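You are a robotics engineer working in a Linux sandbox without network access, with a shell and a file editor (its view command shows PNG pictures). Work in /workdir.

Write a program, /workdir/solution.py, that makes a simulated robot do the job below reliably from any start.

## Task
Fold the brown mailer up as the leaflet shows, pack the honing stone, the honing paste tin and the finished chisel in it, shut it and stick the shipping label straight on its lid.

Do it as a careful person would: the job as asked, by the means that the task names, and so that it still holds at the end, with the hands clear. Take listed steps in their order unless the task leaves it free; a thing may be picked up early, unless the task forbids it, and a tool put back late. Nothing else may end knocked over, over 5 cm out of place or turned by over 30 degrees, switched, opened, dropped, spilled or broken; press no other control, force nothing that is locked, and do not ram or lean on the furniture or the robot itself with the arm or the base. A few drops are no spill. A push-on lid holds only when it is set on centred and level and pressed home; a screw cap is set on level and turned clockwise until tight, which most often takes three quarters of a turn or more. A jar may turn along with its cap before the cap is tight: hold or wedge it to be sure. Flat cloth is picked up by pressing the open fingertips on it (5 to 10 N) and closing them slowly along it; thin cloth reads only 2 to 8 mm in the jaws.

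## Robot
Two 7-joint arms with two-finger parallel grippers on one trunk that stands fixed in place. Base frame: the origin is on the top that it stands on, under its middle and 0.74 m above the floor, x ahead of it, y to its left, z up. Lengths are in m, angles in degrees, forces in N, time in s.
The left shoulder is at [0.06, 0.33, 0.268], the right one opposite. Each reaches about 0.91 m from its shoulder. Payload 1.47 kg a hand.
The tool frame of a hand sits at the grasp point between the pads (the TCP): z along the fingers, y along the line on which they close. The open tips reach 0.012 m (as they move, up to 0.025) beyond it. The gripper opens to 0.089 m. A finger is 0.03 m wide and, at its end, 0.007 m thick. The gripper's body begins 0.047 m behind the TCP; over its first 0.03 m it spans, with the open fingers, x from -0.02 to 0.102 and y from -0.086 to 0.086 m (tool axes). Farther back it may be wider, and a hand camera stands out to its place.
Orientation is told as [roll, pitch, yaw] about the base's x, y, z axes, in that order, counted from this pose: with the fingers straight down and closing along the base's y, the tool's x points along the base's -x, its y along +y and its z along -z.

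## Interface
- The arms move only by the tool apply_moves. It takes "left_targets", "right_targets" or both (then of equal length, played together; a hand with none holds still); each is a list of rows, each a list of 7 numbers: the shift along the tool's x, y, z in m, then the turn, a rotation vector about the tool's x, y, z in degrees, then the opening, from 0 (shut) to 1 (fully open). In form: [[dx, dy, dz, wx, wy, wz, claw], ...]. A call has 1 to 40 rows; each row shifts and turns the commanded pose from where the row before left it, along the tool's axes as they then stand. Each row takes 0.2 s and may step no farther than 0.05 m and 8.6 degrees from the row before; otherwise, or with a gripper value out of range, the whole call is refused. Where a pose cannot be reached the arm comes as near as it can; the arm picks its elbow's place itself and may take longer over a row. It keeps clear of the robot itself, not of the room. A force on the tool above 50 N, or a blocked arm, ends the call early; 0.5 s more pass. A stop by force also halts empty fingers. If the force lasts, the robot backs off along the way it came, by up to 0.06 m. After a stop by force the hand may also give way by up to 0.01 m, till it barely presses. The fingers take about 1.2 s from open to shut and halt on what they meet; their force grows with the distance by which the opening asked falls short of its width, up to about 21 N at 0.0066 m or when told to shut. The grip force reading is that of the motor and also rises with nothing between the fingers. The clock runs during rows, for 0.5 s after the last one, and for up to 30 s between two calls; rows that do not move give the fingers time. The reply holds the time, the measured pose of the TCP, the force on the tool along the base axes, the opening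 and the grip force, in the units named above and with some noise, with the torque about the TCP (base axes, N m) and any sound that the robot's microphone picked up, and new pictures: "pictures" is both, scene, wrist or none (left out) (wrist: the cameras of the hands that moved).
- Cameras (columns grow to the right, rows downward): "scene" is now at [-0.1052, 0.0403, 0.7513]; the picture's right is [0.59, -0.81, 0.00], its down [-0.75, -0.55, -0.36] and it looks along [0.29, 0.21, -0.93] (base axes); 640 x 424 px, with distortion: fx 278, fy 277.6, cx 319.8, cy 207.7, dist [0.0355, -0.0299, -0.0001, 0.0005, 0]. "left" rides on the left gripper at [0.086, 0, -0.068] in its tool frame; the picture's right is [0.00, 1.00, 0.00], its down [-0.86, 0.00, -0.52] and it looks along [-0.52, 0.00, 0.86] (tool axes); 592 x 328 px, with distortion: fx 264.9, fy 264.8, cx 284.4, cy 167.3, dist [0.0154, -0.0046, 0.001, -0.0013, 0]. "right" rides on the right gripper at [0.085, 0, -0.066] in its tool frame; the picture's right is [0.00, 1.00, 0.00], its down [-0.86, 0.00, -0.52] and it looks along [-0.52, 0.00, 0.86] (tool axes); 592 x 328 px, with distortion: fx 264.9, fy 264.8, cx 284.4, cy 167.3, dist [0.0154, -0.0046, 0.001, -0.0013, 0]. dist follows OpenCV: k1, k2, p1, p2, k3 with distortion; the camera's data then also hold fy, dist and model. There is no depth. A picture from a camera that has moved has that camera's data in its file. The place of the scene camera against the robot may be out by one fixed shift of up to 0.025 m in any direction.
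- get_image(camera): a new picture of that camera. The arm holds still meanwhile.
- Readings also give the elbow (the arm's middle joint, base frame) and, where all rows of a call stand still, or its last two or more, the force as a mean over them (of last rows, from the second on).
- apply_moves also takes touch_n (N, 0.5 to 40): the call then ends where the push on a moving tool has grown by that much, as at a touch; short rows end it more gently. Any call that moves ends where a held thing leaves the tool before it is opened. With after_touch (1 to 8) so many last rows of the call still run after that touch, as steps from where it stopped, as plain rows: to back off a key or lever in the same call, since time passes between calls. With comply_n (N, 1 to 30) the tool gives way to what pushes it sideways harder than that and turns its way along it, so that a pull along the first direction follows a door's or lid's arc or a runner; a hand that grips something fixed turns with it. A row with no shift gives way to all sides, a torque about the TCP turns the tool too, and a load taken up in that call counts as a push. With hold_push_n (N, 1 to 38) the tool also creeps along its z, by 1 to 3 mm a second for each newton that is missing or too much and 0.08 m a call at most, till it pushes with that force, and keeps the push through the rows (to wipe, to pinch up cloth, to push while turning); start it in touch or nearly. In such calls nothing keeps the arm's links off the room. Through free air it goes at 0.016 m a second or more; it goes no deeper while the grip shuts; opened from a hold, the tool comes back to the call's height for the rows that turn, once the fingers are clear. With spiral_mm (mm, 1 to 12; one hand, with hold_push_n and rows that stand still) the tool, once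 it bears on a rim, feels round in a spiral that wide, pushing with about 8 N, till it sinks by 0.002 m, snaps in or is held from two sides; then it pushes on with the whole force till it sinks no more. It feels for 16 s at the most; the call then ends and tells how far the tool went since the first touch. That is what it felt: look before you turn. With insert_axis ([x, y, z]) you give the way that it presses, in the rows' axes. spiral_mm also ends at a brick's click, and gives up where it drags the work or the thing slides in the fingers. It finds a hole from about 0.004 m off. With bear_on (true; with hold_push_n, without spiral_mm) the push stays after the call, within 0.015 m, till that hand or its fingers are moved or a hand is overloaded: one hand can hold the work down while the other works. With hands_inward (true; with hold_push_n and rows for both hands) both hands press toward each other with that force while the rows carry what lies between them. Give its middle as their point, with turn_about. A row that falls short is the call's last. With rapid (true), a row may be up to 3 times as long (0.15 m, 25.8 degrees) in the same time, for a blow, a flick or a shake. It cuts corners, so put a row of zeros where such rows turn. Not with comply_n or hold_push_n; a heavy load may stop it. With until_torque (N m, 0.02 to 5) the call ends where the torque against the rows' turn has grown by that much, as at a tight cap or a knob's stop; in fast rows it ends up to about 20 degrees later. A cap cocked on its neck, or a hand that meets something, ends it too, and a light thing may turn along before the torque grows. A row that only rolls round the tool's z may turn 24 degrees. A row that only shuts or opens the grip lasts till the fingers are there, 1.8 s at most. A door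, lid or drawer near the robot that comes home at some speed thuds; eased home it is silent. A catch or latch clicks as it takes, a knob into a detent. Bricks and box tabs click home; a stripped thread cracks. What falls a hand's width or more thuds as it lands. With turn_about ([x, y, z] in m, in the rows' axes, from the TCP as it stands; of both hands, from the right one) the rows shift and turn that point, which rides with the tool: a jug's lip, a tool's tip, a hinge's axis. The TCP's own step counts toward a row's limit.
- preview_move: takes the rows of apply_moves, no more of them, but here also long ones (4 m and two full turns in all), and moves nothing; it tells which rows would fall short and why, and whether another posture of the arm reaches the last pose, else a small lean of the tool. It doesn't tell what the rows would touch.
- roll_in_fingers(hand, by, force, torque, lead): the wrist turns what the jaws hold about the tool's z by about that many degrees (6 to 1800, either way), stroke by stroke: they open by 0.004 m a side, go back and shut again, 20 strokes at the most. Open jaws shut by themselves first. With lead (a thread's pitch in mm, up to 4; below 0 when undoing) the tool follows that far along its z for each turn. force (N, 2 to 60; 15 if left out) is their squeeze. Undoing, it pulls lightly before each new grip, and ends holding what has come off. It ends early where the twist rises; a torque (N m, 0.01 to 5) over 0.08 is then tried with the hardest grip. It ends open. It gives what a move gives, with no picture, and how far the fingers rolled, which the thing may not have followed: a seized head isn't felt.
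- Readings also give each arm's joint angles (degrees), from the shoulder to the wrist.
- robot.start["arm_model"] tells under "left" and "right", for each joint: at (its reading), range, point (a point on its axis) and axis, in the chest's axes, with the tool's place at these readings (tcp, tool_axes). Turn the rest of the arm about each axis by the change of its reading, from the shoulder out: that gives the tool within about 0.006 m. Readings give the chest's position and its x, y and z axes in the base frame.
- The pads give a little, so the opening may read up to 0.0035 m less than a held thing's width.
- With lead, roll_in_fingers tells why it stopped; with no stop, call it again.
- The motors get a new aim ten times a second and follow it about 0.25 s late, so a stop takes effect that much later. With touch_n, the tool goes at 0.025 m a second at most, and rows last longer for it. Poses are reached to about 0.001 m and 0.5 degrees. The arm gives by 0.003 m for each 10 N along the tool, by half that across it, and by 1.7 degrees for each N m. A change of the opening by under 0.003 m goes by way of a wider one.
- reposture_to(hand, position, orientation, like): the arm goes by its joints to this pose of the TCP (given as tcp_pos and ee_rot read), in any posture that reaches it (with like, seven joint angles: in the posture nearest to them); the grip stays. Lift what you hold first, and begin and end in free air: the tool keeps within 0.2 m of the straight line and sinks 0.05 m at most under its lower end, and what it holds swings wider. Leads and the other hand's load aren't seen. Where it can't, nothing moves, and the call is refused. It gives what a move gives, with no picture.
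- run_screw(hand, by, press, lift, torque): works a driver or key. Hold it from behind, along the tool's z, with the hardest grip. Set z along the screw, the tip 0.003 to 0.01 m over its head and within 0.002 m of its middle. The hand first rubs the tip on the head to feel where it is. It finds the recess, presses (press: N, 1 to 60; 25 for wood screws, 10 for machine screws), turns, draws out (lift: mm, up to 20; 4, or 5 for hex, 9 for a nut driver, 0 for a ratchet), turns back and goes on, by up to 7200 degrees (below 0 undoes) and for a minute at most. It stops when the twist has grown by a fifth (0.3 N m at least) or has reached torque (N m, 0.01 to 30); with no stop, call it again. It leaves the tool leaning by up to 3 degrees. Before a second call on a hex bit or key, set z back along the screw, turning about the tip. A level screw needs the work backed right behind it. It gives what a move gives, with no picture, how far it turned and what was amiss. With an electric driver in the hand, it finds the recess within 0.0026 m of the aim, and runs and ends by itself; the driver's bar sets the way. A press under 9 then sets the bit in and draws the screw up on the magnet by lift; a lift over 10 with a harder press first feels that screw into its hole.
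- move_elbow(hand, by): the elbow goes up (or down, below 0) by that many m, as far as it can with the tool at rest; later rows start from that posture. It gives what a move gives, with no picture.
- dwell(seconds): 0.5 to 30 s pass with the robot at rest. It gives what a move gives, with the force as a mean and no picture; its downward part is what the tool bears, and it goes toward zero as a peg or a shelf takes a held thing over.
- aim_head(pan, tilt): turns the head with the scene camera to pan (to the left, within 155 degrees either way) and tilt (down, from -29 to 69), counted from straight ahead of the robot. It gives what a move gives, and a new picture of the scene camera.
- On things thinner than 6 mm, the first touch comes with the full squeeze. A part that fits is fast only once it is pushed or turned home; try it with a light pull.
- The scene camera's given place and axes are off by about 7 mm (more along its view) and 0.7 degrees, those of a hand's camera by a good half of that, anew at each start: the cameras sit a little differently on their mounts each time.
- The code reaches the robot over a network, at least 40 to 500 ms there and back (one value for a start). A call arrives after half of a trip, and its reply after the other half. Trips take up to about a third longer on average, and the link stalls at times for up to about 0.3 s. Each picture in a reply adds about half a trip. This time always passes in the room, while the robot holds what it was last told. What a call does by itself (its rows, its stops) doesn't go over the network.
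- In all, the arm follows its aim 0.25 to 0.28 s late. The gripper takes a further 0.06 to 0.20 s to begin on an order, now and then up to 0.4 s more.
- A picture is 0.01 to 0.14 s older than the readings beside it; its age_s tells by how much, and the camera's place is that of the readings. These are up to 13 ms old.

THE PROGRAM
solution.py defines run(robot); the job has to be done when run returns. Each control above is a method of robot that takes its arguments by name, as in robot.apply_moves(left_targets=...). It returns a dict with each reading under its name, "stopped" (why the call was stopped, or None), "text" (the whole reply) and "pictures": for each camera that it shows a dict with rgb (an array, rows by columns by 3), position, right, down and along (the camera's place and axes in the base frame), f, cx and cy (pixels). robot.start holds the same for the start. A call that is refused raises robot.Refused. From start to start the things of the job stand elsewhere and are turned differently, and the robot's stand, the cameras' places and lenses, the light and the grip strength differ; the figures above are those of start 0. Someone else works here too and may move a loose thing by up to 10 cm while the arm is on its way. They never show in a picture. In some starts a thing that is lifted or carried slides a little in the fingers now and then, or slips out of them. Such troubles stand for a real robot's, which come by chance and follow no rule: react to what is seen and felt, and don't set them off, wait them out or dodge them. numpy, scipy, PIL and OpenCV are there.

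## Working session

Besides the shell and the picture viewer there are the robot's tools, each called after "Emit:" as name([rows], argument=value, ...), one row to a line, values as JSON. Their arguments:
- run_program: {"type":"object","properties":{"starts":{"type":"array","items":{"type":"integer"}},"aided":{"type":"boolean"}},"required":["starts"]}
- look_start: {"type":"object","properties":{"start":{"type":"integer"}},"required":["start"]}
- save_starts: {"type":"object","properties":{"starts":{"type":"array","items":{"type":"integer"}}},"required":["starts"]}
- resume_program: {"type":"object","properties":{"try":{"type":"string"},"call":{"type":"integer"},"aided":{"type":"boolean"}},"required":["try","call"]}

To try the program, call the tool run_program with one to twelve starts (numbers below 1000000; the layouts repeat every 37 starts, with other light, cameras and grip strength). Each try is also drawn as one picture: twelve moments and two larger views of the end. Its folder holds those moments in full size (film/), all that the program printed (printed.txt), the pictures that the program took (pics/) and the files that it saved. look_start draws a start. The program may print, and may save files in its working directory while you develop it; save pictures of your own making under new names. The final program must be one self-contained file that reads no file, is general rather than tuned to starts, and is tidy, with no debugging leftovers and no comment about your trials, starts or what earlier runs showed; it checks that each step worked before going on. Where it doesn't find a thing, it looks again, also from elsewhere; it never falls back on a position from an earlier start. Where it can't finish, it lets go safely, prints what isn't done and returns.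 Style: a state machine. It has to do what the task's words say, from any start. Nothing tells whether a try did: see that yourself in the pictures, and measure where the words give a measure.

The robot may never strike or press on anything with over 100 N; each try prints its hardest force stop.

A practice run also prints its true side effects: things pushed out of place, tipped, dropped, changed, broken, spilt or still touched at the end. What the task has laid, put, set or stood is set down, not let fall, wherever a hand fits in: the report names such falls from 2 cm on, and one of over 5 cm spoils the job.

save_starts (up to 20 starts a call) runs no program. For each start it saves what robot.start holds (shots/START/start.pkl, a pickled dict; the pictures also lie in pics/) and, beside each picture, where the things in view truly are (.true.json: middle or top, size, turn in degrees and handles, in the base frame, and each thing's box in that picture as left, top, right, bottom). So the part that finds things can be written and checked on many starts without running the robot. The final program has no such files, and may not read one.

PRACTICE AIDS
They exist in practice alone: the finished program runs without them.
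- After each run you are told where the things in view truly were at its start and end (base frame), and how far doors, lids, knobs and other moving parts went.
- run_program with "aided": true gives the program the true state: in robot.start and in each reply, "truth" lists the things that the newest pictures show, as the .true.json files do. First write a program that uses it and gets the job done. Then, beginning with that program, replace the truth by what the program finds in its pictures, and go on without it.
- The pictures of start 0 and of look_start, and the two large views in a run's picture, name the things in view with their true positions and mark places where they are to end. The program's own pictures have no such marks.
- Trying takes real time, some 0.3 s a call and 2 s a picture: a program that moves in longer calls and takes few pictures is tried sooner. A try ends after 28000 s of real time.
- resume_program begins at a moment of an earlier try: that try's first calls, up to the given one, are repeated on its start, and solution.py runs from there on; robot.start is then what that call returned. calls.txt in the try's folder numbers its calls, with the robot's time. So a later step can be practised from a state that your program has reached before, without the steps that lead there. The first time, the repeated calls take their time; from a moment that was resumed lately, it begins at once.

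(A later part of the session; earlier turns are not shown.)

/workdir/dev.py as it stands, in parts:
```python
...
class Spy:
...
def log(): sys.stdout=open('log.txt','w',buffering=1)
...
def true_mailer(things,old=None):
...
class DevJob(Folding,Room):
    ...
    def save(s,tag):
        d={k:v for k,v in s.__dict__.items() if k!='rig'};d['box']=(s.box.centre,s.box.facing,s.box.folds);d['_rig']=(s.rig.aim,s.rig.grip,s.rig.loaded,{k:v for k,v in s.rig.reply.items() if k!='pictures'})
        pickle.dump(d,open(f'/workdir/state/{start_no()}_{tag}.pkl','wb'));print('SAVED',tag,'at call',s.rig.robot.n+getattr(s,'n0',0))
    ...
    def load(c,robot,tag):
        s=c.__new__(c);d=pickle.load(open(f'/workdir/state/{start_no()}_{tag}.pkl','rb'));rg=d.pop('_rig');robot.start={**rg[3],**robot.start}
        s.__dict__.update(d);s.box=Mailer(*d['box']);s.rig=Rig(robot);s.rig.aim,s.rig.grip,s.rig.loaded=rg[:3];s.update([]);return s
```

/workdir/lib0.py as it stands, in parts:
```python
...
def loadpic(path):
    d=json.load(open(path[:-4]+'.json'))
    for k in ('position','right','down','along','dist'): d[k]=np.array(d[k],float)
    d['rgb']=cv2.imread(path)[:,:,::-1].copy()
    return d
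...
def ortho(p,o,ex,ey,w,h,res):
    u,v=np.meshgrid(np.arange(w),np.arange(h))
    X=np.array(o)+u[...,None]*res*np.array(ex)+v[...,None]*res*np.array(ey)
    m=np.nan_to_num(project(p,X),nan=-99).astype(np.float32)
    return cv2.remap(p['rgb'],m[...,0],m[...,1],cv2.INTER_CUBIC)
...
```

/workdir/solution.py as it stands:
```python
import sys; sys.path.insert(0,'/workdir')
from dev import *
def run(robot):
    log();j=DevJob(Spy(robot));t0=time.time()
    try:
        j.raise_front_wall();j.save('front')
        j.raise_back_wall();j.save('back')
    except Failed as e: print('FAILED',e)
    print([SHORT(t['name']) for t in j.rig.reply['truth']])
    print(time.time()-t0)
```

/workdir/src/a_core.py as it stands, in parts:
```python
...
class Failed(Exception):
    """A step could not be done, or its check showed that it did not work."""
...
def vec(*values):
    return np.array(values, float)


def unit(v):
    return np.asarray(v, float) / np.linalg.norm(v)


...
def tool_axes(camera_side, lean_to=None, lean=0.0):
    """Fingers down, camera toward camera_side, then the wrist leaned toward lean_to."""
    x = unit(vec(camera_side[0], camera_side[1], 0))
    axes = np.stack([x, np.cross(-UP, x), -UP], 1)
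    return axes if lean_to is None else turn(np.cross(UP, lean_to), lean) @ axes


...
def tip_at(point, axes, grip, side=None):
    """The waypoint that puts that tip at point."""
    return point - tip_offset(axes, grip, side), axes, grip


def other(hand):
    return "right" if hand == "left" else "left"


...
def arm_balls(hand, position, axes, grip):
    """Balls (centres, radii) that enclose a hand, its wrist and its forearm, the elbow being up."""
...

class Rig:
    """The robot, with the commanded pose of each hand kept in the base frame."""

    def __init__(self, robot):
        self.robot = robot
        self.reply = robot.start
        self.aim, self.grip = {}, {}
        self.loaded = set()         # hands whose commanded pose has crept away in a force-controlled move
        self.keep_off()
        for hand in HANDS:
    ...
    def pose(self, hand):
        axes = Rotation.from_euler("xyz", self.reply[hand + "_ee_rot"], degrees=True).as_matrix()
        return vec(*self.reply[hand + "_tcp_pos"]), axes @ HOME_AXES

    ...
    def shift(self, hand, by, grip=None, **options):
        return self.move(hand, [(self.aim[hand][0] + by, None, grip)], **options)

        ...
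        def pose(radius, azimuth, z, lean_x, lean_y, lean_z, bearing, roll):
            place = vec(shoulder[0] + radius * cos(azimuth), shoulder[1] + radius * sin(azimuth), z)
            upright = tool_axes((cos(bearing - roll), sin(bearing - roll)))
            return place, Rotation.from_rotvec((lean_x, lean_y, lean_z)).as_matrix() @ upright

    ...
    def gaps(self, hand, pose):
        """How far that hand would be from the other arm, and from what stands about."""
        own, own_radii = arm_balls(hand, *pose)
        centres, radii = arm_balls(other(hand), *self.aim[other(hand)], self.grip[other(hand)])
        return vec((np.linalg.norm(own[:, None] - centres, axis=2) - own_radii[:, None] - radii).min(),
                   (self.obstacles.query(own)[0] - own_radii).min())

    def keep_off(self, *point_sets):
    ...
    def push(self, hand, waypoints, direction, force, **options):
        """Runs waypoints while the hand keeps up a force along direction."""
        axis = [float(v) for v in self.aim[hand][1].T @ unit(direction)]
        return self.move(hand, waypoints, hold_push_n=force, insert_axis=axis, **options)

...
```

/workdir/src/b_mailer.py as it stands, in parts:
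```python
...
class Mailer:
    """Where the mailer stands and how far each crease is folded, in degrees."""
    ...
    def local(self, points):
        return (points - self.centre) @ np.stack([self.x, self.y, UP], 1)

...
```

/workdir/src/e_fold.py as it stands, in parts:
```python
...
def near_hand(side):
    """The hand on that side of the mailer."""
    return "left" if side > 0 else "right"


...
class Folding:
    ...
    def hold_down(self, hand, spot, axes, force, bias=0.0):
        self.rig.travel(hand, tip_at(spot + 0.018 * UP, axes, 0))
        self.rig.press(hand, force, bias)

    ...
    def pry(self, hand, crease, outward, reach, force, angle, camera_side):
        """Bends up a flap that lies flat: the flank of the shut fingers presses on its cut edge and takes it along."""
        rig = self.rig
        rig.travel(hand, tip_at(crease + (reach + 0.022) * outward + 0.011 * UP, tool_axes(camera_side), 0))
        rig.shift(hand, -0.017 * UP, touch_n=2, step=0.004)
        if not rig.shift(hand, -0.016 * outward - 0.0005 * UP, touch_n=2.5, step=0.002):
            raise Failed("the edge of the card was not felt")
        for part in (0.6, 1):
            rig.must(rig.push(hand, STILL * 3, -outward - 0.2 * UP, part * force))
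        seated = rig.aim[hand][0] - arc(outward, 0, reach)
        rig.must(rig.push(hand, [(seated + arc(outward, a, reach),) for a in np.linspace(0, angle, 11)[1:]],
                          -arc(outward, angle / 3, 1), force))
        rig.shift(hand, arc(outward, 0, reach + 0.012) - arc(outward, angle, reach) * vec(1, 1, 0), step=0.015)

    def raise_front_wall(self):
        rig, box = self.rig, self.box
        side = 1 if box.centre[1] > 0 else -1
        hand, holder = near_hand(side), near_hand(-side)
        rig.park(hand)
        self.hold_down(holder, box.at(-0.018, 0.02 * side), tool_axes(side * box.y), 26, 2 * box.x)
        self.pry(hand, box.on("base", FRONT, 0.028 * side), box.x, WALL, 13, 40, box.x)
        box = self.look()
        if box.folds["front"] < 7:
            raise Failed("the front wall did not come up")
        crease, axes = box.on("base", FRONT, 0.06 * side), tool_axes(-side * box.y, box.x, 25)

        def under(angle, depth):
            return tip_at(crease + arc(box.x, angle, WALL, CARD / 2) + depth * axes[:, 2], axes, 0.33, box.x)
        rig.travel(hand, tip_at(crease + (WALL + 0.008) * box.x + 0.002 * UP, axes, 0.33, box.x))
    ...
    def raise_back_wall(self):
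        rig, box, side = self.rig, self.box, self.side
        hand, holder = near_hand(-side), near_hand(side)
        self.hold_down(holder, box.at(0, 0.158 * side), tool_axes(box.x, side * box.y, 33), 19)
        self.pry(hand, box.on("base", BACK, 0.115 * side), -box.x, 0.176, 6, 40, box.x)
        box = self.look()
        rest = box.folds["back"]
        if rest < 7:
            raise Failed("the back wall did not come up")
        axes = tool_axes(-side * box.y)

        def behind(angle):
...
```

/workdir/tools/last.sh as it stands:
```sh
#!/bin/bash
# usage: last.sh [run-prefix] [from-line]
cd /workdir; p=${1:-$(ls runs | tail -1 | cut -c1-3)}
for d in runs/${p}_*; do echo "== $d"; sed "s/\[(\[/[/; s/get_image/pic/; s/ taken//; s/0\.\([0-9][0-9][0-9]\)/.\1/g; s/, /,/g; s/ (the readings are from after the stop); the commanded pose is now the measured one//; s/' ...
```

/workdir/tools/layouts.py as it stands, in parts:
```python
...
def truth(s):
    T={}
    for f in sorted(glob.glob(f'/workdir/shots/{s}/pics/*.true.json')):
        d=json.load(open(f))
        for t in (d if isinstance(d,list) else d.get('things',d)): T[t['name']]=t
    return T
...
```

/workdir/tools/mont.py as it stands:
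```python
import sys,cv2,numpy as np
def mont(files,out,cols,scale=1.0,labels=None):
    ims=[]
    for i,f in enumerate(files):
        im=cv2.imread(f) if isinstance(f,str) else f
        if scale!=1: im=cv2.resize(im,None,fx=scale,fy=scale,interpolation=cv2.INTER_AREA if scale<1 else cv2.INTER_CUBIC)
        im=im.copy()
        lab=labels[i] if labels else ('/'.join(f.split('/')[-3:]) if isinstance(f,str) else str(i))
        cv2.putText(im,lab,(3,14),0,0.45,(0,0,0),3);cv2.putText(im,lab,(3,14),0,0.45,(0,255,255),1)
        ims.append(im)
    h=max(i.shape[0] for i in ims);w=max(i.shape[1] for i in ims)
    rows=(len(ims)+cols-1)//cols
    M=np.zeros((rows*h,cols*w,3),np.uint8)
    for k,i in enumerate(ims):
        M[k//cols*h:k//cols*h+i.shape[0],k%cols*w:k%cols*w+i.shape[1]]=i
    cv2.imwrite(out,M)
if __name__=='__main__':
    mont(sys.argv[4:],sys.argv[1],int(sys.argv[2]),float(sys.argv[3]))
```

```bash
cd /workdir; grep -n "hold_down\|def \|at(" runs/026_start33/solution.py | head -20; cat > /tmp/clr.py <<'E'
import sys,json;sys.path.insert(0,'/workdir')
from dev import *
from tools.layouts import truth
def gap(h,a,b):
    p,r=arm_balls(h,*a);q,s=arm_balls(other(h),*b)
    return (np.linalg.norm(p[:,None]-q,axis=2)-r[:,None]-s).min()
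def reach(h,pose):
    k=pose[0]-0.247*pose[1][:,2];o=(k-SHOULDER[h])*vec(1,1,0);w=k-0.076*unit(o-pose[1][:,2]*(o@pose[1][:,2]));return np.linalg.norm(w-SHOULDER[h])
print('028',gap('left',(vec(.4507,.1429,.0584),tool_axes(EX),0),(vec(.3041,.137,.0268),tool_axes(EY),0)))
for s in range(37):
    T=list(truth(s).values()) if isinstance(truth(s),dict) else truth(s)
    box=true_mailer(T);o=f'{s:2d} {box.centre[:2].round(2)} {box.facing:4.0f} '
    for side in SIDES:
        hand=near_hand(side);hol=other(hand)
        w=[tip_at(box.on('base',FRONT,0.028*side)+arc(box.x,a,WALL)+0.015*box.x,tool_axes(box.x),0) for a in(0,40)]
        o+=f'| {hand[0]} r={reach(hand,w[0]):.2f} '
        for y,lean in((0,0),(-.03,0),(0,12),(0,24)):
            hp=tip_at(box.at(-0.018,y*side),tool_axes(side*box.y,-side*box.y,lean),0)
            o+=f'{min(gap(hand,p,hp) for p in w)*1e3:4.0f}'
        o+=f' rh={reach(hol,hp):.2f}'
    print(o)
E
python3 /tmp/clr.py
```

```text
3:def run(robot):
10:    rig.travel(holder,tip_at(box.at(-0.004-0.02*g,0.035*side,0.02),ax,g))
028 -0.021812077483022385
 0 [0.28 0.14]   19 | l r=0.29    7  28  38  51 rh=0.36| r r=0.53    1  22  38  51 rh=0.13
 1 [0.24 0.09]   25 | l r=0.25   24  37  38  51 rh=0.30| r r=0.48   -4  18  38  51 rh=0.12
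 2 [0.29 0.18]  -19 | l r=0.33  -38 -16  11  51 rh=0.38| r r=0.48   24  37  38  51 rh=0.18
 3 [0.3 0.2]    5 | l r=0.31  -18   2  27  51 rh=0.41| r r=0.56   19  37  38  51 rh=0.14
 4 [0.26 0.14]  -19 | l r=0.32  -27  -5  20  51 rh=0.33| r r=0.43   24  37  38  51 rh=0.16
 5 [ 0.23 -0.16]   20 | l r=0.43   24  37  38  51 rh=0.12| r r=0.29  -27  -6  18  51 rh=0.34
 6 [ 0.21 -0.17]   -5 | l r=0.49   24  37  38  51 rh=0.07| r r=0.24   -6  15  38  51 rh=0.34
 7 [0.29 0.17]  -13 | l r=0.33  -32  -9  16  51 rh=0.38| r r=0.50   24  37  38  51 rh=0.17
 8 [0.23 0.17]   29 | l r=0.21   12  34  38  51 rh=0.37| r r=0.55   -3  19  38  51 rh=0.07
 9 [0.23 0.01]   -9 | l r=0.37    3  25  38  51 rh=0.21| r r=0.35   24  37  38  51 rh=0.20
10 [0.24 0.02]   26 | l r=0.29   24  37  38  51 rh=0.25| r r=0.43  -12   9  34  51 rh=0.19
11 [0.22 0.13]    1 | l r=0.26   -3  18  38  51 rh=0.31| r r=0.45   24  37  38  51 rh=0.09
12 [0.27 0.11]    1 | l r=0.32   -5  16  38  51 rh=0.31| r r=0.46   20  37  38  51 rh=0.15
13 [ 0.25 -0.26]  -37 | l r=0.65   -9  12  37  51 rh=0.05| r r=0.22   -5  17  38  51 rh=0.48
14 [ 0.26 -0.18]    4 | l r=0.51   24  37  38  51 rh=0.12| r r=0.29  -20  -1  24  51 rh=0.37
15 [0.24 0.2 ]  -16 | l r=0.27  -32 -11  13  51 rh=0.38| r r=0.48   24  37  38  51 rh=0.12
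16 [ 0.25 -0.15]   -4 | l r=0.49   21  37  38  51 rh=0.11| r r=0.28   -7  14  38  51 rh=0.34
17 [0.17 0.08]    0 | l r=0.26   11  33  38  51 rh=0.25| r r=0.38   24  37  38  51 rh=0.11
18 [0.23 0.06]  -19 | l r=0.35  -11  10  35  51 rh=0.25| r r=0.35   24  37  38  51 rh=0.17
19 [ 0.28 -0.25]   -3 | l r=0.59   24  37  38  51 rh=0.13| r r=0.29  -30  -8  16  51 rh=0.45
20 [ 0.27 -0.  ]   -4 | l r=0.39    5  27  38  51 rh=0.22| r r=0.37   14  35  38  51 rh=0.23
21 [ 0.24 -0.3 ]   -7 | l r=0.62   24  37  38  51 rh=0.10| r r=0.24  -36 -16   9  51 rh=0.48
22 [0.23 0.16]  -17 | l r=0.29  -24  -4  21  51 rh=0.34| r r=0.44   24  37  38  51 rh=0.12
23 [ 0.29 -0.21]   14 | l r=0.52   24  37  38  51 rh=0.17| r r=0.32  -38 -17  10  51 rh=0.41
24 [ 0.27 -0.12]   -3 | l r=0.48   17  37  38  51 rh=0.14| r r=0.31   -4  18  38  51 rh=0.32
25 [ 0.23 -0.13]   10 | l r=0.44   24  37  38  51 rh=0.12| r r=0.29  -14   6  32  51 rh=0.32
26 [0.21 0.11]    8 | l r=0.26    6  28  38  51 rh=0.30| r r=0.45   19  37  38  51 rh=0.10
27 [0.24 0.03]  -30 | l r=0.39  -21   1  26  51 rh=0.23| r r=0.31   24  37  38  51 rh=0.22
28 [0.23 0.13]  -13 | l r=0.30  -17   3  29  51 rh=0.32| r r=0.43   24  37  38  51 rh=0.12
29 [ 0.26 -0.11]  -29 | l r=0.51  -10  11  36  51 rh=0.13| r r=0.26   24  37  38  51 rh=0.34
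30 [0.21 0.04]   18 | l r=0.27   24  37  38  51 rh=0.24| r r=0.41    2  24  38  51 rh=0.15
31 [0.28 0.08]   12 | l r=0.33   10  32  38  51 rh=0.30| r r=0.47    3  25  38  51 rh=0.17
32 [ 0.2  -0.19]  -10 | l r=0.51   23  37  38  51 rh=0.05| r r=0.21   -6  15  38  51 rh=0.36
33 [0.32 0.12]   -0 | l r=0.37  -11  10  35  51 rh=0.34| r r=0.50   16  37  38  51 rh=0.19
34 [0.23 0.2 ]   30 | l r=0.20    5  26  38  51 rh=0.40| r r=0.58   -2  20  38  51 rh=0.05
35 [0.25 0.04]    3 | l r=0.34   10  31  38  51 rh=0.25| r r=0.41   13  34  38  51 rh=0.18
36 [0.25 0.22]    8 | l r=0.25  -17   3  28  51 rh=0.41| r r=0.56   21  37  38  51 rh=0.08
```

```bash
cd /workdir; python3 - <<'E'
import re
p='src/a_core.py';s=open(p).read()
s=s.replace('''class Rig:
''','''def arm_gap(hand, pose, other_pose):
    """How far apart the arms are, with hand at pose and the other one at other_pose."""
    (centres, radii), (others, other_radii) = arm_balls(hand, *pose), arm_balls(other(hand), *other_pose)
    return (np.linalg.norm(centres[:, None] - others, axis=2) - radii[:, None] - other_radii).min()


class Rig:
''',1)
s=s.replace('''        own, own_radii = arm_balls(hand, *pose)
        centres, radii = arm_balls(other(hand), *self.aim[other(hand)], self.grip[other(hand)])
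        return vec((np.linalg.norm(own[:, None] - centres, axis=2) - own_radii[:, None] - radii).min(),
                   (self.obstacles.query(own)[0] - own_radii).min())
''','''        centres, radii = arm_balls(hand, *pose)
        return vec(arm_gap(hand, pose, (*self.aim[other(hand)], self.grip[other(hand)])),
                   (self.obstacles.query(centres)[0] - radii).min())
''')
open(p,'w').write(s)
p='src/e_fold.py';s=open(p).read()
s=s.replace('''        self.hold_down(holder, box.at(-0.018, 0.02 * side), tool_axes(side * box.y), 26, 2 * box.x)
''','''        top = tip_at(box.at(FRONT + 0.062, 0.028 * side, 0.04), tool_axes(box.x), 0)
        for y, lean in ((0.01, 0), (-0.005, 0), (-0.005, 8), (-0.01, 14), (-0.015, 20), (-0.02, 26)):
            spot, axes = box.at(-0.018, y * side), tool_axes(side * box.y, -side * box.y, lean)
            if arm_gap(hand, top, tip_at(spot, axes, 0)) > 0:
                break
        self.hold_down(holder, spot, axes, 26, 2 * box.x)
''')
open(p,'w').write(s)
E
cat solution.py
```

```text
import sys; sys.path.insert(0,'/workdir')
from dev import *
def run(robot):
    log();j=DevJob(Spy(robot));t0=time.time()
    try:
        j.raise_front_wall();j.save('front')
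        j.raise_back_wall();j.save('back')
    except Failed as e: print('FAILED',e)
    print([SHORT(t['name']) for t in j.rig.reply['truth']])
    print(time.time()-t0)
```

Emit:
run_program(starts=[33,2], aided=true)

```text
start 33: the program ran to its end; ended at 76 s after 38 calls; force stops 0; side effects: pk box left side is still touched; picture: runs/029_start33/film.png
truly, at the start (base frame, m): brown mailer middle [0.321, 0.116, 0.002], turned 90.0 degrees; honing stone middle [0.418, -0.334, 0.009], turned -102.0 degrees; brown mailer inside top [0.317, 0.116, 0.003], turned 90.0 degrees; honing paste tin middle [0.411, -0.218, 0.009], turned -25.0 degrees; finished chisel middle [0.256, -0.209, 0.01], turned -154.0 degrees; shipping label middle [0.162, 0.565, 0.075], turned 71.0 degrees; brown mailer right front ear middle [0.412, 0.248, 0.002], turned to -0.0 degrees (shut 90.0, open 0.0); brown mailer right outer wall middle [0.321, 0.256, 0.002], turned to 0.0 degrees (shut 90.0, open 0.0); brown mailer right wall top middle [0.321, 0.29, 0.002], turned to 0.0 degrees (shut 90.0, open 0.0); brown mailer left inner wall middle [0.32, -0.094, 0.002], turned to 0.0 degrees (shut 90.0, open 0.0); brown mailer right inner wall middle [0.321, 0.325, 0.002], turned to 0.0 degrees (shut 90.0, open 0.0); brown mailer front wall middle [0.413, 0.115, 0.002], turned to 0.0 degrees (shut 90.0, open 0.0); brown mailer left wall top middle [0.32, -0.059, 0.002], turned to 0.0 degrees (shut 90.0, open 0.0); brown mailer left front ear middle [0.412, -0.017, 0.002], turned to -0.0 degrees (shut 90.0, open 0.0); brown mailer right back ear middle [0.229, 0.248, 0.002], turned to 0.0 degrees (shut 90.0, open 0.0); brown mailer left outer wall middle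 [0.32, -0.024, 0.002], turned to 0.0 degrees (shut 90.0, open 0.0)
truly, at the end (base frame, m): brown mailer middle [0.348, 0.118, 0.002], turned 100.0 degrees; honing stone middle [0.418, -0.334, 0.009], turned -102.0 degrees; brown mailer inside top [0.344, 0.117, 0.003], turned 100.0 degrees; honing paste tin middle [0.411, -0.218, 0.009], turned -25.0 degrees; finished chisel middle [0.256, -0.209, 0.01], turned -154.0 degrees; brown mailer left wall top middle [0.378, -0.054, 0.001], turned to 0.9 degrees (shut 90.0, open 0.0); brown mailer left outer wall middle [0.372, -0.02, 0.001], turned to -0.1 degrees (shut 90.0, open 0.0); brown mailer left inner wall middle [0.384, -0.088, 0.002], turned to 0.0 degrees (shut 90.0, open 0.0); brown mailer left front ear middle [0.45, 0.001, 0.025], turned to 0.0 degrees (shut 90.0, open 0.0); brown mailer left back ear middle [0.28, -0.028, 0.002], turned to 0.1 degrees (shut 90.0, open 0.0); brown mailer left lid wing middle [0.186, -0.032, 0.002], turned to 1.1 degrees (shut 90.0, open 0.0); brown mailer tuck flap middle [0.08, 0.072, 0.002], turned to -0.3 degrees (shut 90.0, open 0.0); brown mailer front wall middle [0.428, 0.132, 0.026], turned to 50.8 degrees (shut 90.0, open 0.0); brown mailer lid middle [0.166, 0.087, 0.002], turned to 0.1 degrees (shut 90.0, open 0.0); brown mailer back wall middle [0.256, 0.102, 0.002], turned to -0.0 degrees (shut 90.0, open 0.0); brown mailer right lid wing middle [0.145, 0.205, 0.002], turned to 0.1 degrees (shut 90.0, open 0.0)
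truly, parts that move: brown mailer right front ear turns from 90 (shut) to 0 (open) degrees: -0 at the start, -0 to -0 on the way, 0 at the end; brown mailer right outer wall turns from 90 (shut) to 0 (open) degrees: 0 at the start, 0 to 0.1 on the way, 0 at the end; brown mailer right wall top turns from 90 (shut) to 0 (open) degrees: 0 at the start, 0 to 0 on the way, -0 at the end; brown mailer left inner wall turns from 90 (shut) to 0 (open) degrees: 0 at the start, 0 to 0 on the way, 0 at the end; brown mailer right inner wall turns from 90 (shut) to 0 (open) degrees: 0 at the start, 0 to 0 on the way, -0 at the end; brown mailer front wall turns from 90 (shut) to 0 (open) degrees: 0 at the start, 0 to 87.3 on the way, 50.8 at the end; brown mailer left wall top turns from 90 (shut) to 0 (open) degrees: 0 at the start, 0 to 0.9 on the way, 0.9 at the end; brown mailer left front ear turns from 90 (shut) to 0 (open) degrees: -0 at the start, -0 to -0 on the way, 0 at the end

start 2: the program ran to its end; ended at 24 s after 10 calls; force stops 1, the hardest at 50 N; side effects: pk box is still touched; picture: runs/029_start2/film.png
truly, at the start (base frame, m): brown mailer middle [0.287, 0.176, 0.002], turned 71.0 degrees; honing stone middle [0.407, -0.16, 0.009], turned -162.0 degrees; brown mailer inside top [0.283, 0.177, 0.003], turned 71.0 degrees; honing paste tin middle [0.166, -0.189, 0.009], turned 15.0 degrees; finished chisel middle [0.121, -0.09, 0.01], turned -174.0 degrees; brown mailer right inner wall middle [0.356, 0.373, 0.002], turned to 0.0 degrees (shut 90.0, open 0.0); brown mailer right wall top middle [0.345, 0.341, 0.002], turned to 0.0 degrees (shut 90.0, open 0.0); brown mailer right outer wall middle [0.333, 0.308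, 0.002], turned to 0.0 degrees (shut 90.0, open 0.0); brown mailer right front ear middle [0.417, 0.27, 0.002], turned to -0.0 degrees (shut 90.0, open 0.0); brown mailer right back ear middle [0.244, 0.331, 0.002], turned to 0.0 degrees (shut 90.0, open 0.0); brown mailer left front ear middle [0.329, 0.021, 0.002], turned to -0.0 degrees (shut 90.0, open 0.0); brown mailer left wall top middle [0.229, 0.011, 0.002], turned to 0.0 degrees (shut 90.0, open 0.0); brown mailer left outer wall middle [0.24, 0.044, 0.002], turned to 0.0 degrees (shut 90.0, open 0.0); brown mailer left inner wall middle [0.217, -0.021, 0.002], turned to 0.0 degrees (shut 90.0, open 0.0); brown mailer front wall middle [0.374, 0.145, 0.002], turned to 0.0 degrees (shut 90.0, open 0.0); brown mailer right lid wing middle [0.152, 0.351, 0.002], turned to 0.0 degrees (shut 90.0, open 0.0)
truly, at the end (base frame, m): brown mailer middle [0.284, 0.178, 0.002], turned 72.0 degrees; honing stone middle [0.407, -0.16, 0.009], turned -162.0 degrees; brown mailer inside top [0.281, 0.18, 0.003], turned 72.0 degrees; honing paste tin middle [0.166, -0.189, 0.009], turned 15.0 degrees; finished chisel middle [0.121, -0.09, 0.01], turned -174.0 degrees; shipping label middle [0.138, 0.534, 0.075], turned 94.0 degrees; brown mailer front wall middle [0.372, 0.149, 0.002], turned to 0.1 degrees (shut 90.0, open 0.0); brown mailer back wall middle [0.196, 0.208, 0.002], turned to 0.0 degrees (shut 90.0, open 0.0); brown mailer right front ear middle [0.413, 0.275, 0.002], turned to 0.0 degrees (shut 90.0, open 0.0); brown mailer left outer wall middle [0.24, 0.045, 0.002], turned to 0.2 degrees (shut 90.0, open 0.0); brown mailer left back ear middle [0.156, 0.082, 0.002], turned to 0.0 degrees (shut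 90.0, open 0.0); brown mailer right outer wall middle [0.329, 0.311, 0.002], turned to 0.2 degrees (shut 90.0, open 0.0); brown mailer left front ear middle [0.33, 0.024, 0.002], turned to 0.0 degrees (shut 90.0, open 0.0); brown mailer left wall top middle [0.229, 0.012, 0.002], turned to -0.0 degrees (shut 90.0, open 0.0); brown mailer right back ear middle [0.239, 0.333, 0.002], turned to 0.0 degrees (shut 90.0, open 0.0); brown mailer lid middle [0.109, 0.236, 0.002], turned to -0.0 degrees (shut 90.0, open 0.0)
truly, parts that move: brown mailer right inner wall turns from 90 (shut) to 0 (open) degrees: 0 at the start, 0 to 0 on the way, 0 at the end; brown mailer right wall top turns from 90 (shut) to 0 (open) degrees: 0 at the start, 0 to 0 on the way, -0 at the end; brown mailer right outer wall turns from 90 (shut) to 0 (open) degrees: 0 at the start, 0 to 0.2 on the way, 0.2 at the end; brown mailer right front ear turns from 90 (shut) to 0 (open) degrees: -0 at the start, -0 to -0 on the way, 0 at the end; brown mailer right back ear turns from 90 (shut) to 0 (open) degrees: 0 at the start, 0 to 0 on the way, 0 at the end; brown mailer left front ear turns from 90 (shut) to 0 (open) degrees: -0 at the start, -0 to -0 on the way, 0 at the end; brown mailer left wall top turns from 90 (shut) to 0 (open) degrees: 0 at the start, 0 to 0 on the way, -0 at the end; brown mailer left outer wall turns from 90 (shut) to 0 (open) degrees: 0 at the start, 0 to 0.2 on the way, 0.2 at the end
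```

```bash
cd /workdir; W=330 tools/last.sh 029
```

```text
== runs/029_start2
#1 6s travel:263<park:276 l[359.5 479.8 240.2] F=[0.7,-0.2,0.4] w=88.7 [.287,.176,.002],71.0,0)] 
#2 10s travel:263<hold_down:27 r[263.7 168.5 42.9] F=[-0.6,-1.2,-0.3] w=0.0 [.287,.176,.002],71.0,0)] 
#3 11s press:286<hold_down:28 r[264.4 167.2 30.3] F=[-0.2,0.5,0.2] w=0.0 [.287,.176,.002],71.0,0)] row 4 (right hand): touch
#4 13s push:281<press:288 r[265.3 168.9 29.6] F=[-3.4,-10.1,24.1] w=0.0 [.287,.178,.002],71.0,0)] 
#5 14s push:281<press:292 r[265.2 168.4 29.8] F=[-1.8,0.0,26.2] w=0.0 [.287,.178,.002],71.0,0)] 
#6 17s travel:263<pry:37 l[433.7 153.2 35.2] F=[-0.4,-1.1,-0.4] w=0.2 r[265.2 168.4 29.8] F=[-0.7,-2.0,25.0] w=0.0 [.287,.178,.002],71.0,0)] 
#7 19s pry:38<raise_front_wall:59 l[435.9 154.3 24.5] F=[0.2,0.0,-0.9] w=0.2 r[265.2 168.4 29.8] F=[-1.6,-0.6,24.4] w=0.0 [.287,.178,.002],71.0,0)] row 5 (left hand): touch
#8 21s pry:39<raise_front_wall:59 l[427.1 155.1 25.9] F=[0.8,0.0,0.7] w=0.2 r[265.2 168.4 29.8] F=[-3.0,0.2,24.1] w=0.0 [.287,.178,.002],71.0,0)] row 8 (left hand): touch
#9 23s push:281<pry:42 l[426.7 155.3 26.9] F=[7.0,-2.6,-0.1] w=0.2 r[265.2 168.4 29.8] F=[-1.7,-0.6,25.3] w=0.0 {front: 1.0}[.287,.178,.002],71.0,0)] 
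#10 24s push:281<pry:42 l[425.4 157.1 26.9] F=[0.2,0.6,0.3] w=0.2 r[264.3 168. 30.3] F=[0.0,-1.3,2.6] w=0.0 [.284,.178,.002],72.0,0)] stops so far: 1,the hardest at 50 N | row 3 (right hand): the force on the tool passed its limit at 50 N
FAILED a move ended early: row 3 (right hand): the force on the tool passed its limit at 50 N
[brown mailer,honing stone,inside,honing paste tin,finished chisel,front,back,+front ear,-outer,-back ear,+outer,-front ear,-wall top,+back ear,lid,+wall top]
27.849684238433838
== runs/029_start33
#1 6s travel:263<park:276 l[359.5 478.9 240.1] F=[0.3,-0.2,0.5] w=88.8 [.321,.116,.002],90.0,0)] 
#2 9s travel:263<hold_down:27 r[302.2 106.9 41.7] F=[-0.4,-0.2,0.2] w=0.0 [.321,.116,.002],90.0,0)] 
#3 10s press:286<hold_down:28 r[302.8 106.9 29.4] F=[0.7,0.1,1.5] w=0.0 [.321,.116,.002],90.0,0)] row 4 (right hand): touch
#4 12s push:281<press:288 r[303.3 107.5 28.4] F=[-6.4,-10.3,27.9] w=0.0 [.321,.116,.002],90.0,0)] 
#5 13s push:281<press:292 r[303. 107.1 28.6] F=[-1.7,1.5,24.1] w=0.0 [.321,.116,.002],90.0,0)] 
#6 16s travel:263<pry:37 l[466.2 142.5 37.1] F=[0.1,0.5,-0.7] w=0.1 r[303. 107.1 28.6] F=[-2.4,-0.2,26.5] w=0.0 [.321,.116,.002],90.0,0)] 
#7 18s pry:38<raise_front_wall:59 l[466.7 143. 24.4] F=[0.4,-0.3,0.2] w=0.1 r[303. 107.1 28.6] F=[-2.5,0.3,26.8] w=0.0 [.321,.116,.002],90.0,0)] row 5 (left hand): touch
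#8 20s pry:39<raise_front_wall:59 l[460.5 142.7 24.4] F=[0.2,0.4,1.8] w=0.1 r[303. 107.1 28.6] F=[-2.1,0.3,26.7] w=0.0 [.321,.116,.002],90.0,0)] row 6 (left hand): touch
#9 21s push:281<pry:42 l[460.1 142.8 24.6] F=[8.0,0.3,0.2] w=0.1 r[303. 107.1 28.6] F=[-2.4,-0.6,26.5] w=0.0 [.321,.116,.002],90.0,0)] 
#10 22s push:281<pry:42 l[459.9 142.9 25. ] F=[12.6,0.1,0.6] w=0.1 r[302.8 107.1 28.6] F=[-3.0,-0.5,27.0] w=0.0 [.321,.116,.002],90.0,0)] 
#11 25s push:281<pry:44 l[443.1 143.7 66.3] F=[10.4,1.9,3.2] w=0.1 r[301.8 107.1 28.7] F=[-5.2,-0.8,26.9] w=0.0 {front: 40.7}[.319,.117,.002],91.0,0)] 
#12 26s pry:46<raise_front_wall:59 l[464. 142.7 62.1] F=[0.3,-0.7,-0.4] w=0.1 r[301.8 107.1 28.7] F=[-3.2,0.6,26.9] w=0.0 {front: 14.9}[.319,.117,.002],91.0,0)] 
#13 0s look:70<raise_front_wall:60 pic {front: 14.9}[.319,.117,.002],91.0,0)]
#14 29s travel:263<raise_front_wall:67 l[448.5 177.6 31.3] F=[0.4,0.0,-0.3] w=28.6 r[301.8 107.1 28.7] F=[-3.3,0.8,26.3] w=0.0 {front: 14.9}[.319,.117,.002],91.0,0)] 
#15 31s raise_front_wall:68 l[436.7 177.8 31.4] F=[-0.6,-0.6,0.3] w=28.6 r[301.9 107.1 28.7] F=[-3.7,0.7,24.4] w=0.0 {front: 14.9}[.319,.117,.002],91.0,0)] 
#16 33s raise_front_wall:69 l[395.8 177.4 56.9] F=[4.8,0.6,0.0] w=29.6 r[301.8 107.1 28.7] F=[-3.1,-0.2,24.9] w=0.0 {front: 60.7}[.319,.117,.002],91.0,0)] 
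#17 34s raise_front_wall:71 l[404.1 177.3 51.6] F=[2.1,0.2,-1.0] w=17.9 r[301.8 107.1 28.7] F=[-3.3,-0.4,25.8] w=0.0 {front: 56.9}[.319,.117,.002],91.0,0)] 
#18 36s set_grip:211<raise_front_wall:72 l[404. 177.2 51.9] F=[2.7,0.1,0.4] w=3.5 r[301.8 107.1 28.7] F=[-3.6,-0.1,24.9] w=0.0 {front: 64.5}[.319,.117,.002],91.0,0)] 
#19 37s lift_off:32<raise_front_wall:75 r[296.7 93.2 62.8] F=[0.1,0.6,-0.1] w=0.0 {front: 64.0}[.318,.117,.002],90.0,0)] 
#20 42s travel:263<park:276 r[ 363.1 -480.5 244.1] F=[0.3,0.3,-0.7] w=0.0 {front: 64.1}[.318,.117,.002],90.0,0)] 
#21 44s raise_front_wall:77 l[383.3 176.4 57.1] F=[-0.8,0.2,2.4] w=3.1 {front: 87.2}[0.32,.116,.002],91.0,0)] 
room .060160596416453854 [0.35 .1166 0. ] 10 -1
#22 47s slide:95<raise_front_wall:79 l[403. 186.4 57. ] F=[-2.0,1.0,5.5] w=3.3 {front: 87.3}[0.35,.117,.002],100.0,0)] 
#23 50s raise_front_wall:80 l[426. 190.9 49.4] F=[-1.3,-0.2,4.5] w=3.3 {front: 59.3}[.347,.117,.002],100.0,0)] 
#24 52s set_grip:211<raise_front_wall:81 l[425.9 191.1 49.3] F=[-0.1,-0.2,0.7] w=26.8 {front: 51.0}[.347,.117,.002],100.0,0)] 
#25 53s lift_off:32<raise_front_wall:82 l[451.8 194.8 91.6] F=[-0.9,-0.5,-1.2] w=26.8 {front: 51.0}[.347,.117,.002],100.0,0)] 
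#26 0s look:70<raise_front_wall:83 pic {front: 51.0}[.347,.117,.002],100.0,0)]
SAVED front at call 26
#27 57s travel:263<hold_down:27 r[381.7 -50.8 39.4] F=[-0.7,0.7,0.0] w=0.0 {front: 51.0}[.347,.117,.002],100.0,0)] 
#28 58s press:286<hold_down:28 r[380.9 -50. 25.9] F=[0.5,-0.9,0.9] w=0.0 {front: 50.9}[.347,.118,.002],100.0,0)] row 5 (right hand): touch
#29 60s push:281<press:288 r[380.7 -50. 24. ] F=[-4.6,-4.2,19.5] w=0.0 {front: 50.9}[.347,.118,.002],100.0,0)] 
#30 61s push:281<press:292 r[380.6 -50.1 24. ] F=[-1.1,0.0,17.8] w=0.0 {front: 50.9}[.347,.118,.002],100.0,0)] 
#31 66s travel:263<pry:37 l[112.1 -43.4 36.9] F=[-0.7,-1.2,-0.3] w=0.0 r[380.6 -50.1 24. ] F=[-0.7,-0.4,18.4] w=0.0 {front: 50.9}[.347,.118,.002],100.0,0)] 
#32 67s pry:38<raise_back_wall:103 l[111. -41.2 24.4] F=[0.0,-0.8,1.0] w=0.0 r[380.6 -50.1 24. ] F=[0.1,0.0,18.5] w=0.0 {front: 50.9}[.347,.118,.002],100.0,0)] row 5 (left hand): touch
#33 69s pry:39<raise_back_wall:103 l[119.4 -40. 24.4] F=[0.9,-0.3,0.8] w=0.0 r[380.6 -50.1 24. ] F=[-0.1,0.0,19.0] w=0.0 {front: 50.9}[.347,.118,.002],100.0,0)] row 6 (left hand): touch
#34 70s push:281<pry:42 l[120.7 -40.4 24.4] F=[-1.5,0.2,2.9] w=0.0 r[380.6 -50.1 24. ] F=[-0.3,-0.2,18.1] w=0.0 {front: 50.9}[.347,.118,.002],100.0,0)] 
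#35 72s push:281<pry:42 l[123. -39.5 24.6] F=[-2.9,1.0,3.2] w=0.0 r[380.6 -50.1 24. ] F=[-0.3,0.1,17.9] w=0.0 {front: 50.9}[.347,.118,.002],100.0,0)] 
#36 74s push:281<pry:44 l[173. -29.3 134.5] F=[-0.6,0.6,0.4] w=0.0 r[381. -50. 23.9] F=[1.1,1.1,19.3] w=0.0 {-lid wing: 1.1,front: 50.8}[.348,.118,.002],100.0,0)] 
#37 76s pry:46<raise_back_wall:103 l[119.9 -40.3 134.1] F=[-0.3,-0.7,0.6] w=0.0 r[381. -50. 23.9] F=[0.1,0.7,19.5] w=0.0 {-lid wing: 1.1,front: 50.8}[.348,.118,.002],100.0,0)] 
#38 0s look:70<raise_back_wall:104 pic {-lid wing: 1.1,front: 50.8}[.348,.118,.002],100.0,0)]
FAILED the back wall did not come up
[brown mailer,honing stone,inside,honing paste tin,finished chisel,-wall top,-outer,-inner,-front ear,-lid wing,tuck flap,front,lid,back,+lid wing,+outer]
113.90842628479004
```

```bash
cd /workdir; ls runs/029_start33/film runs/029_start33/pics; python3 tools/mont.py v/a.png 2 1.2 runs/029_start33/film/0[89]*.png runs/029_start33/film/1*.png
```

```text
runs/029_start33/film:
00_0s.png
01_6s.png
02_18s.png
03_25s.png
04_31s.png
05_37s.png
06_47s.png
07_53s.png
08_58s.png
09_66s.png
10_76s.png
11_76s.png

runs/029_start33/pics:
000_left.json
000_left.png
000_right.json
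000_right.png
000_scene.json
000_scene.png
017_scene.json
017_scene.png
035_scene.json
035_scene.png
050_scene.json
050_scene.png
```

View /workdir/v/a.png

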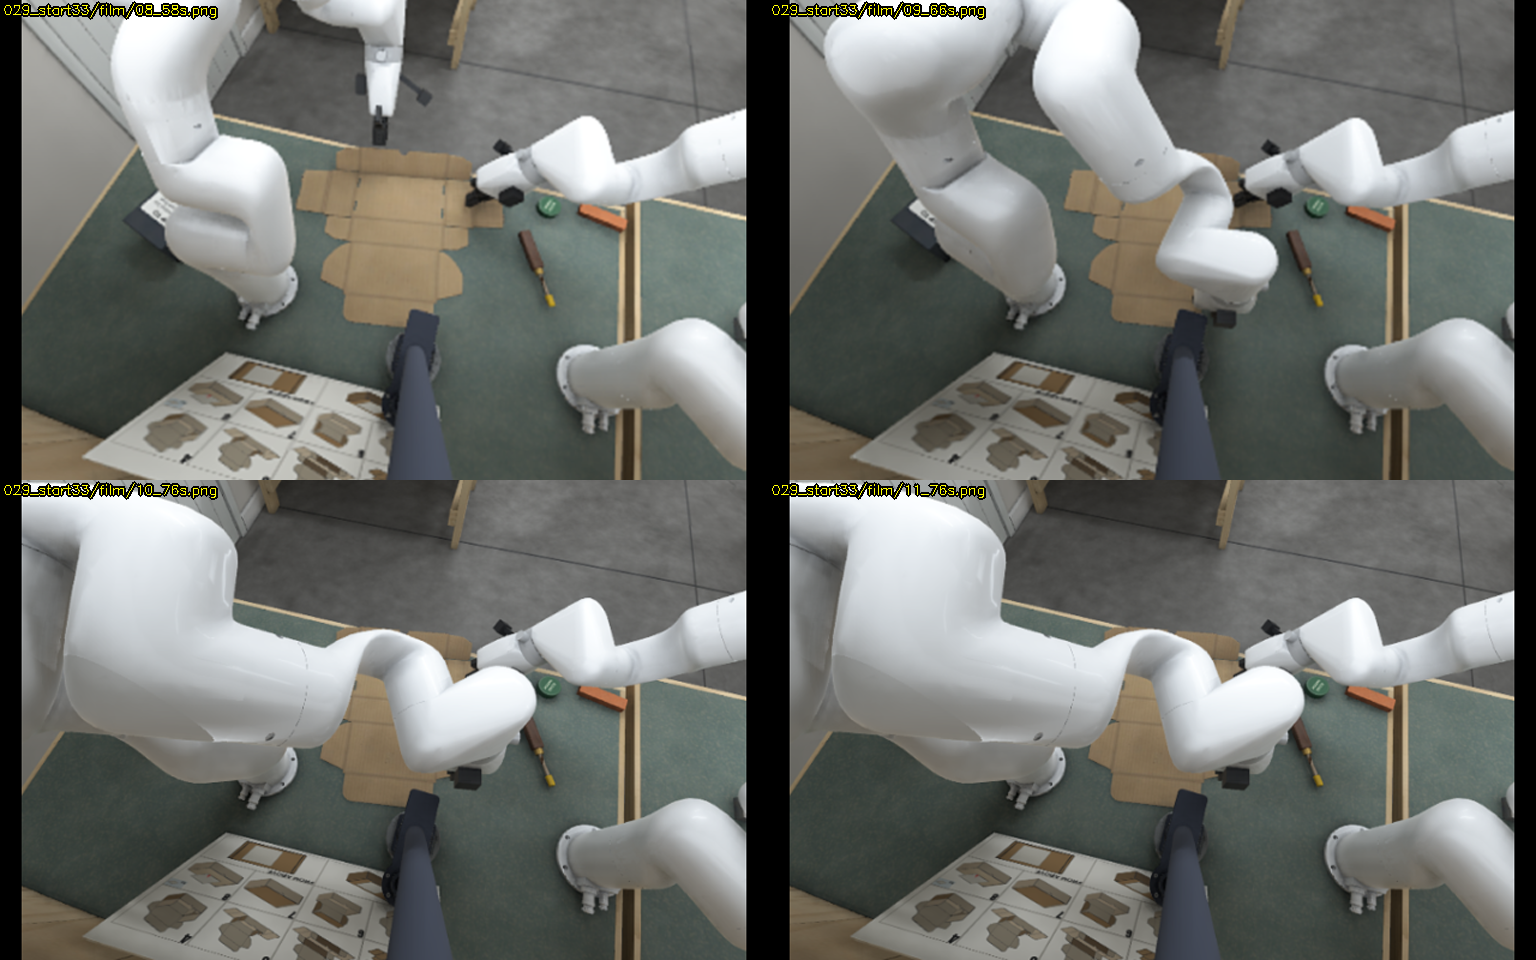

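```bash
cd /workdir; cat > /tmp/sz.py <<'E'
import sys,json;sys.path.insert(0,'/workdir')
from dev import *
from tools.layouts import truth
import glob,collections
D=collections.defaultdict(list)
for s in range(37):
    T=list(truth(s).values()) if isinstance(truth(s),dict) else truth(s)
    box=true_mailer(T)
    for t in T:
        if 'mailer' in t['name']:
            c=t.get('centre',t.get('top'))
            D[t['name']].append(np.r_[box.local(vec(*c))*1e3,np.array(t.get('size',[0,0,0]))[:3]*1e3 if len(t.get('size',[]))==3 else [0,0,0]])
            last=t
for k,v in D.items(): print(k,len(v),np.mean(v,0).round(1))
print(last)
E
python3 /tmp/sz.py; python3 - <<'E'
import sys;sys.path.insert(0,'/workdir')
from dev import *
from lib0 import *
p=loadpic('/workdir/runs/029_start33/pics/035_scene.png')
b=Mailer((.347,.1175),10)
im=ortho(p,b.at(0.15,0.27,0.003),-b.y,-b.x,1080,960,0.0005)[:,:,::-1].copy()
for n,(*_,o) in PANELS.items():
    cv2.polylines(im,[np.int32(np.c_[(0.27-o[:,1])/0.0005,(0.15-o[:,0])/0.0005])],True,(0,0,255),1)
cv2.imwrite('/workdir/v/a.png',im)
E
```

```text
brown mailer 37 [  0.   0.   2. 216. 123.   3.]
brown mailer inside 37 [-4.  0.  3.  0.  0.  0.]
brown mailer left front ear 32 [  91.6 -132.4    2.     0.     0.     0. ]
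brown mailer left inner wall 25 [   0.  -209.2    2.     0.     0.     0. ]
brown mailer left wall top 24 [   0.  -174.9    2.     0.     0.     0. ]
brown mailer left outer wall 24 [  -0. -140.    2.    0.    0.    0.]
brown mailer right front ear 37 [ 91.7 132.4   2.    0.    0.    0. ]
brown mailer front wall 36 [92.7 -0.   2.   0.   0.   0. ]
brown mailer right outer wall 36 [  0. 140.   2.   0.   0.   0.]
brown mailer left back ear 11 [ -91.7 -132.4    2.     0.     0.     0. ]
brown mailer right wall top 35 [ -0.  174.8   2.    0.    0.    0. ]
brown mailer right inner wall 30 [  0.  209.2   2.    0.    0.    0. ]
brown mailer left lid wing 2 [-185.7 -120.     2.     0.     0.     0. ]
brown mailer back wall 11 [-93.2   0.    2.    0.    0.    0. ]
brown mailer right back ear 19 [-91.8 132.3   2.    0.    0.    0. ]
brown mailer right lid wing 3 [-185.4  120.6    2.     0.     0.     0. ]
{'name': 'brown mailer left back ear', 'centre': [0.179, 0.075, 0.002], 'handles': [[0.186, 0.054, 0.002]], 'moves': 'turns', 'axis': [-0.99, -0.15, 0.0], 'pivot': [0.173, 0.102, 0.002], 'now': 0.0, 'shut_open': [90.0, 0.0], 'box': [342, 194, 371, 219]}
```

View /workdir/v/a.png

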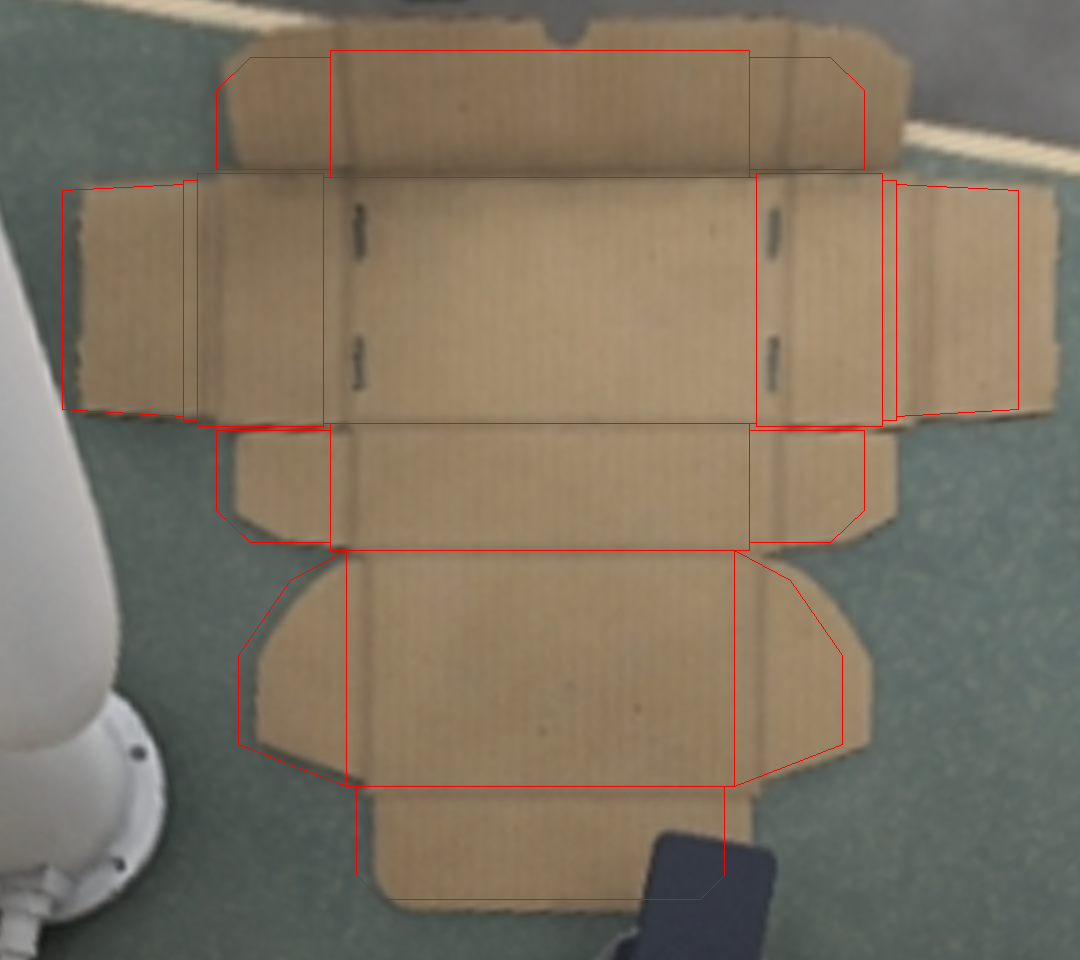

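```bash
cd /workdir; python3 - <<'E'
p='src/e_fold.py';s=open(p).read()
s=s.replace('''        if not rig.shift(hand, -0.016 * outward - 0.0005 * UP, touch_n=2.5, step=0.002):
            raise Failed("the edge of the card was not felt")
''','''        if not rig.push(hand, [(rig.aim[hand][0] - 0.03 * outward,)], -UP, 1, touch_n=3.5, step=0.002):
            raise Failed("the edge of the card was not felt")
''')
s=s.replace("26, 2 * box.x)","26, 6 * box.x)")
s=s.replace("side * box.y, 33), 19)","side * box.y, 33), 19, -3 * box.x)")
open(p,'w').write(s)
E
cat > solution.py <<'E'
import sys; sys.path.insert(0,'/workdir')
from dev import *
def run(robot):
    log();j=DevJob.load(Spy(robot),'front');t0=time.time();j.n0=26
    try:
        j.raise_back_wall();j.save('back')
    except Failed as e: print('FAILED',e)
    print(time.time()-t0)
E
```

```text
(no output)
```

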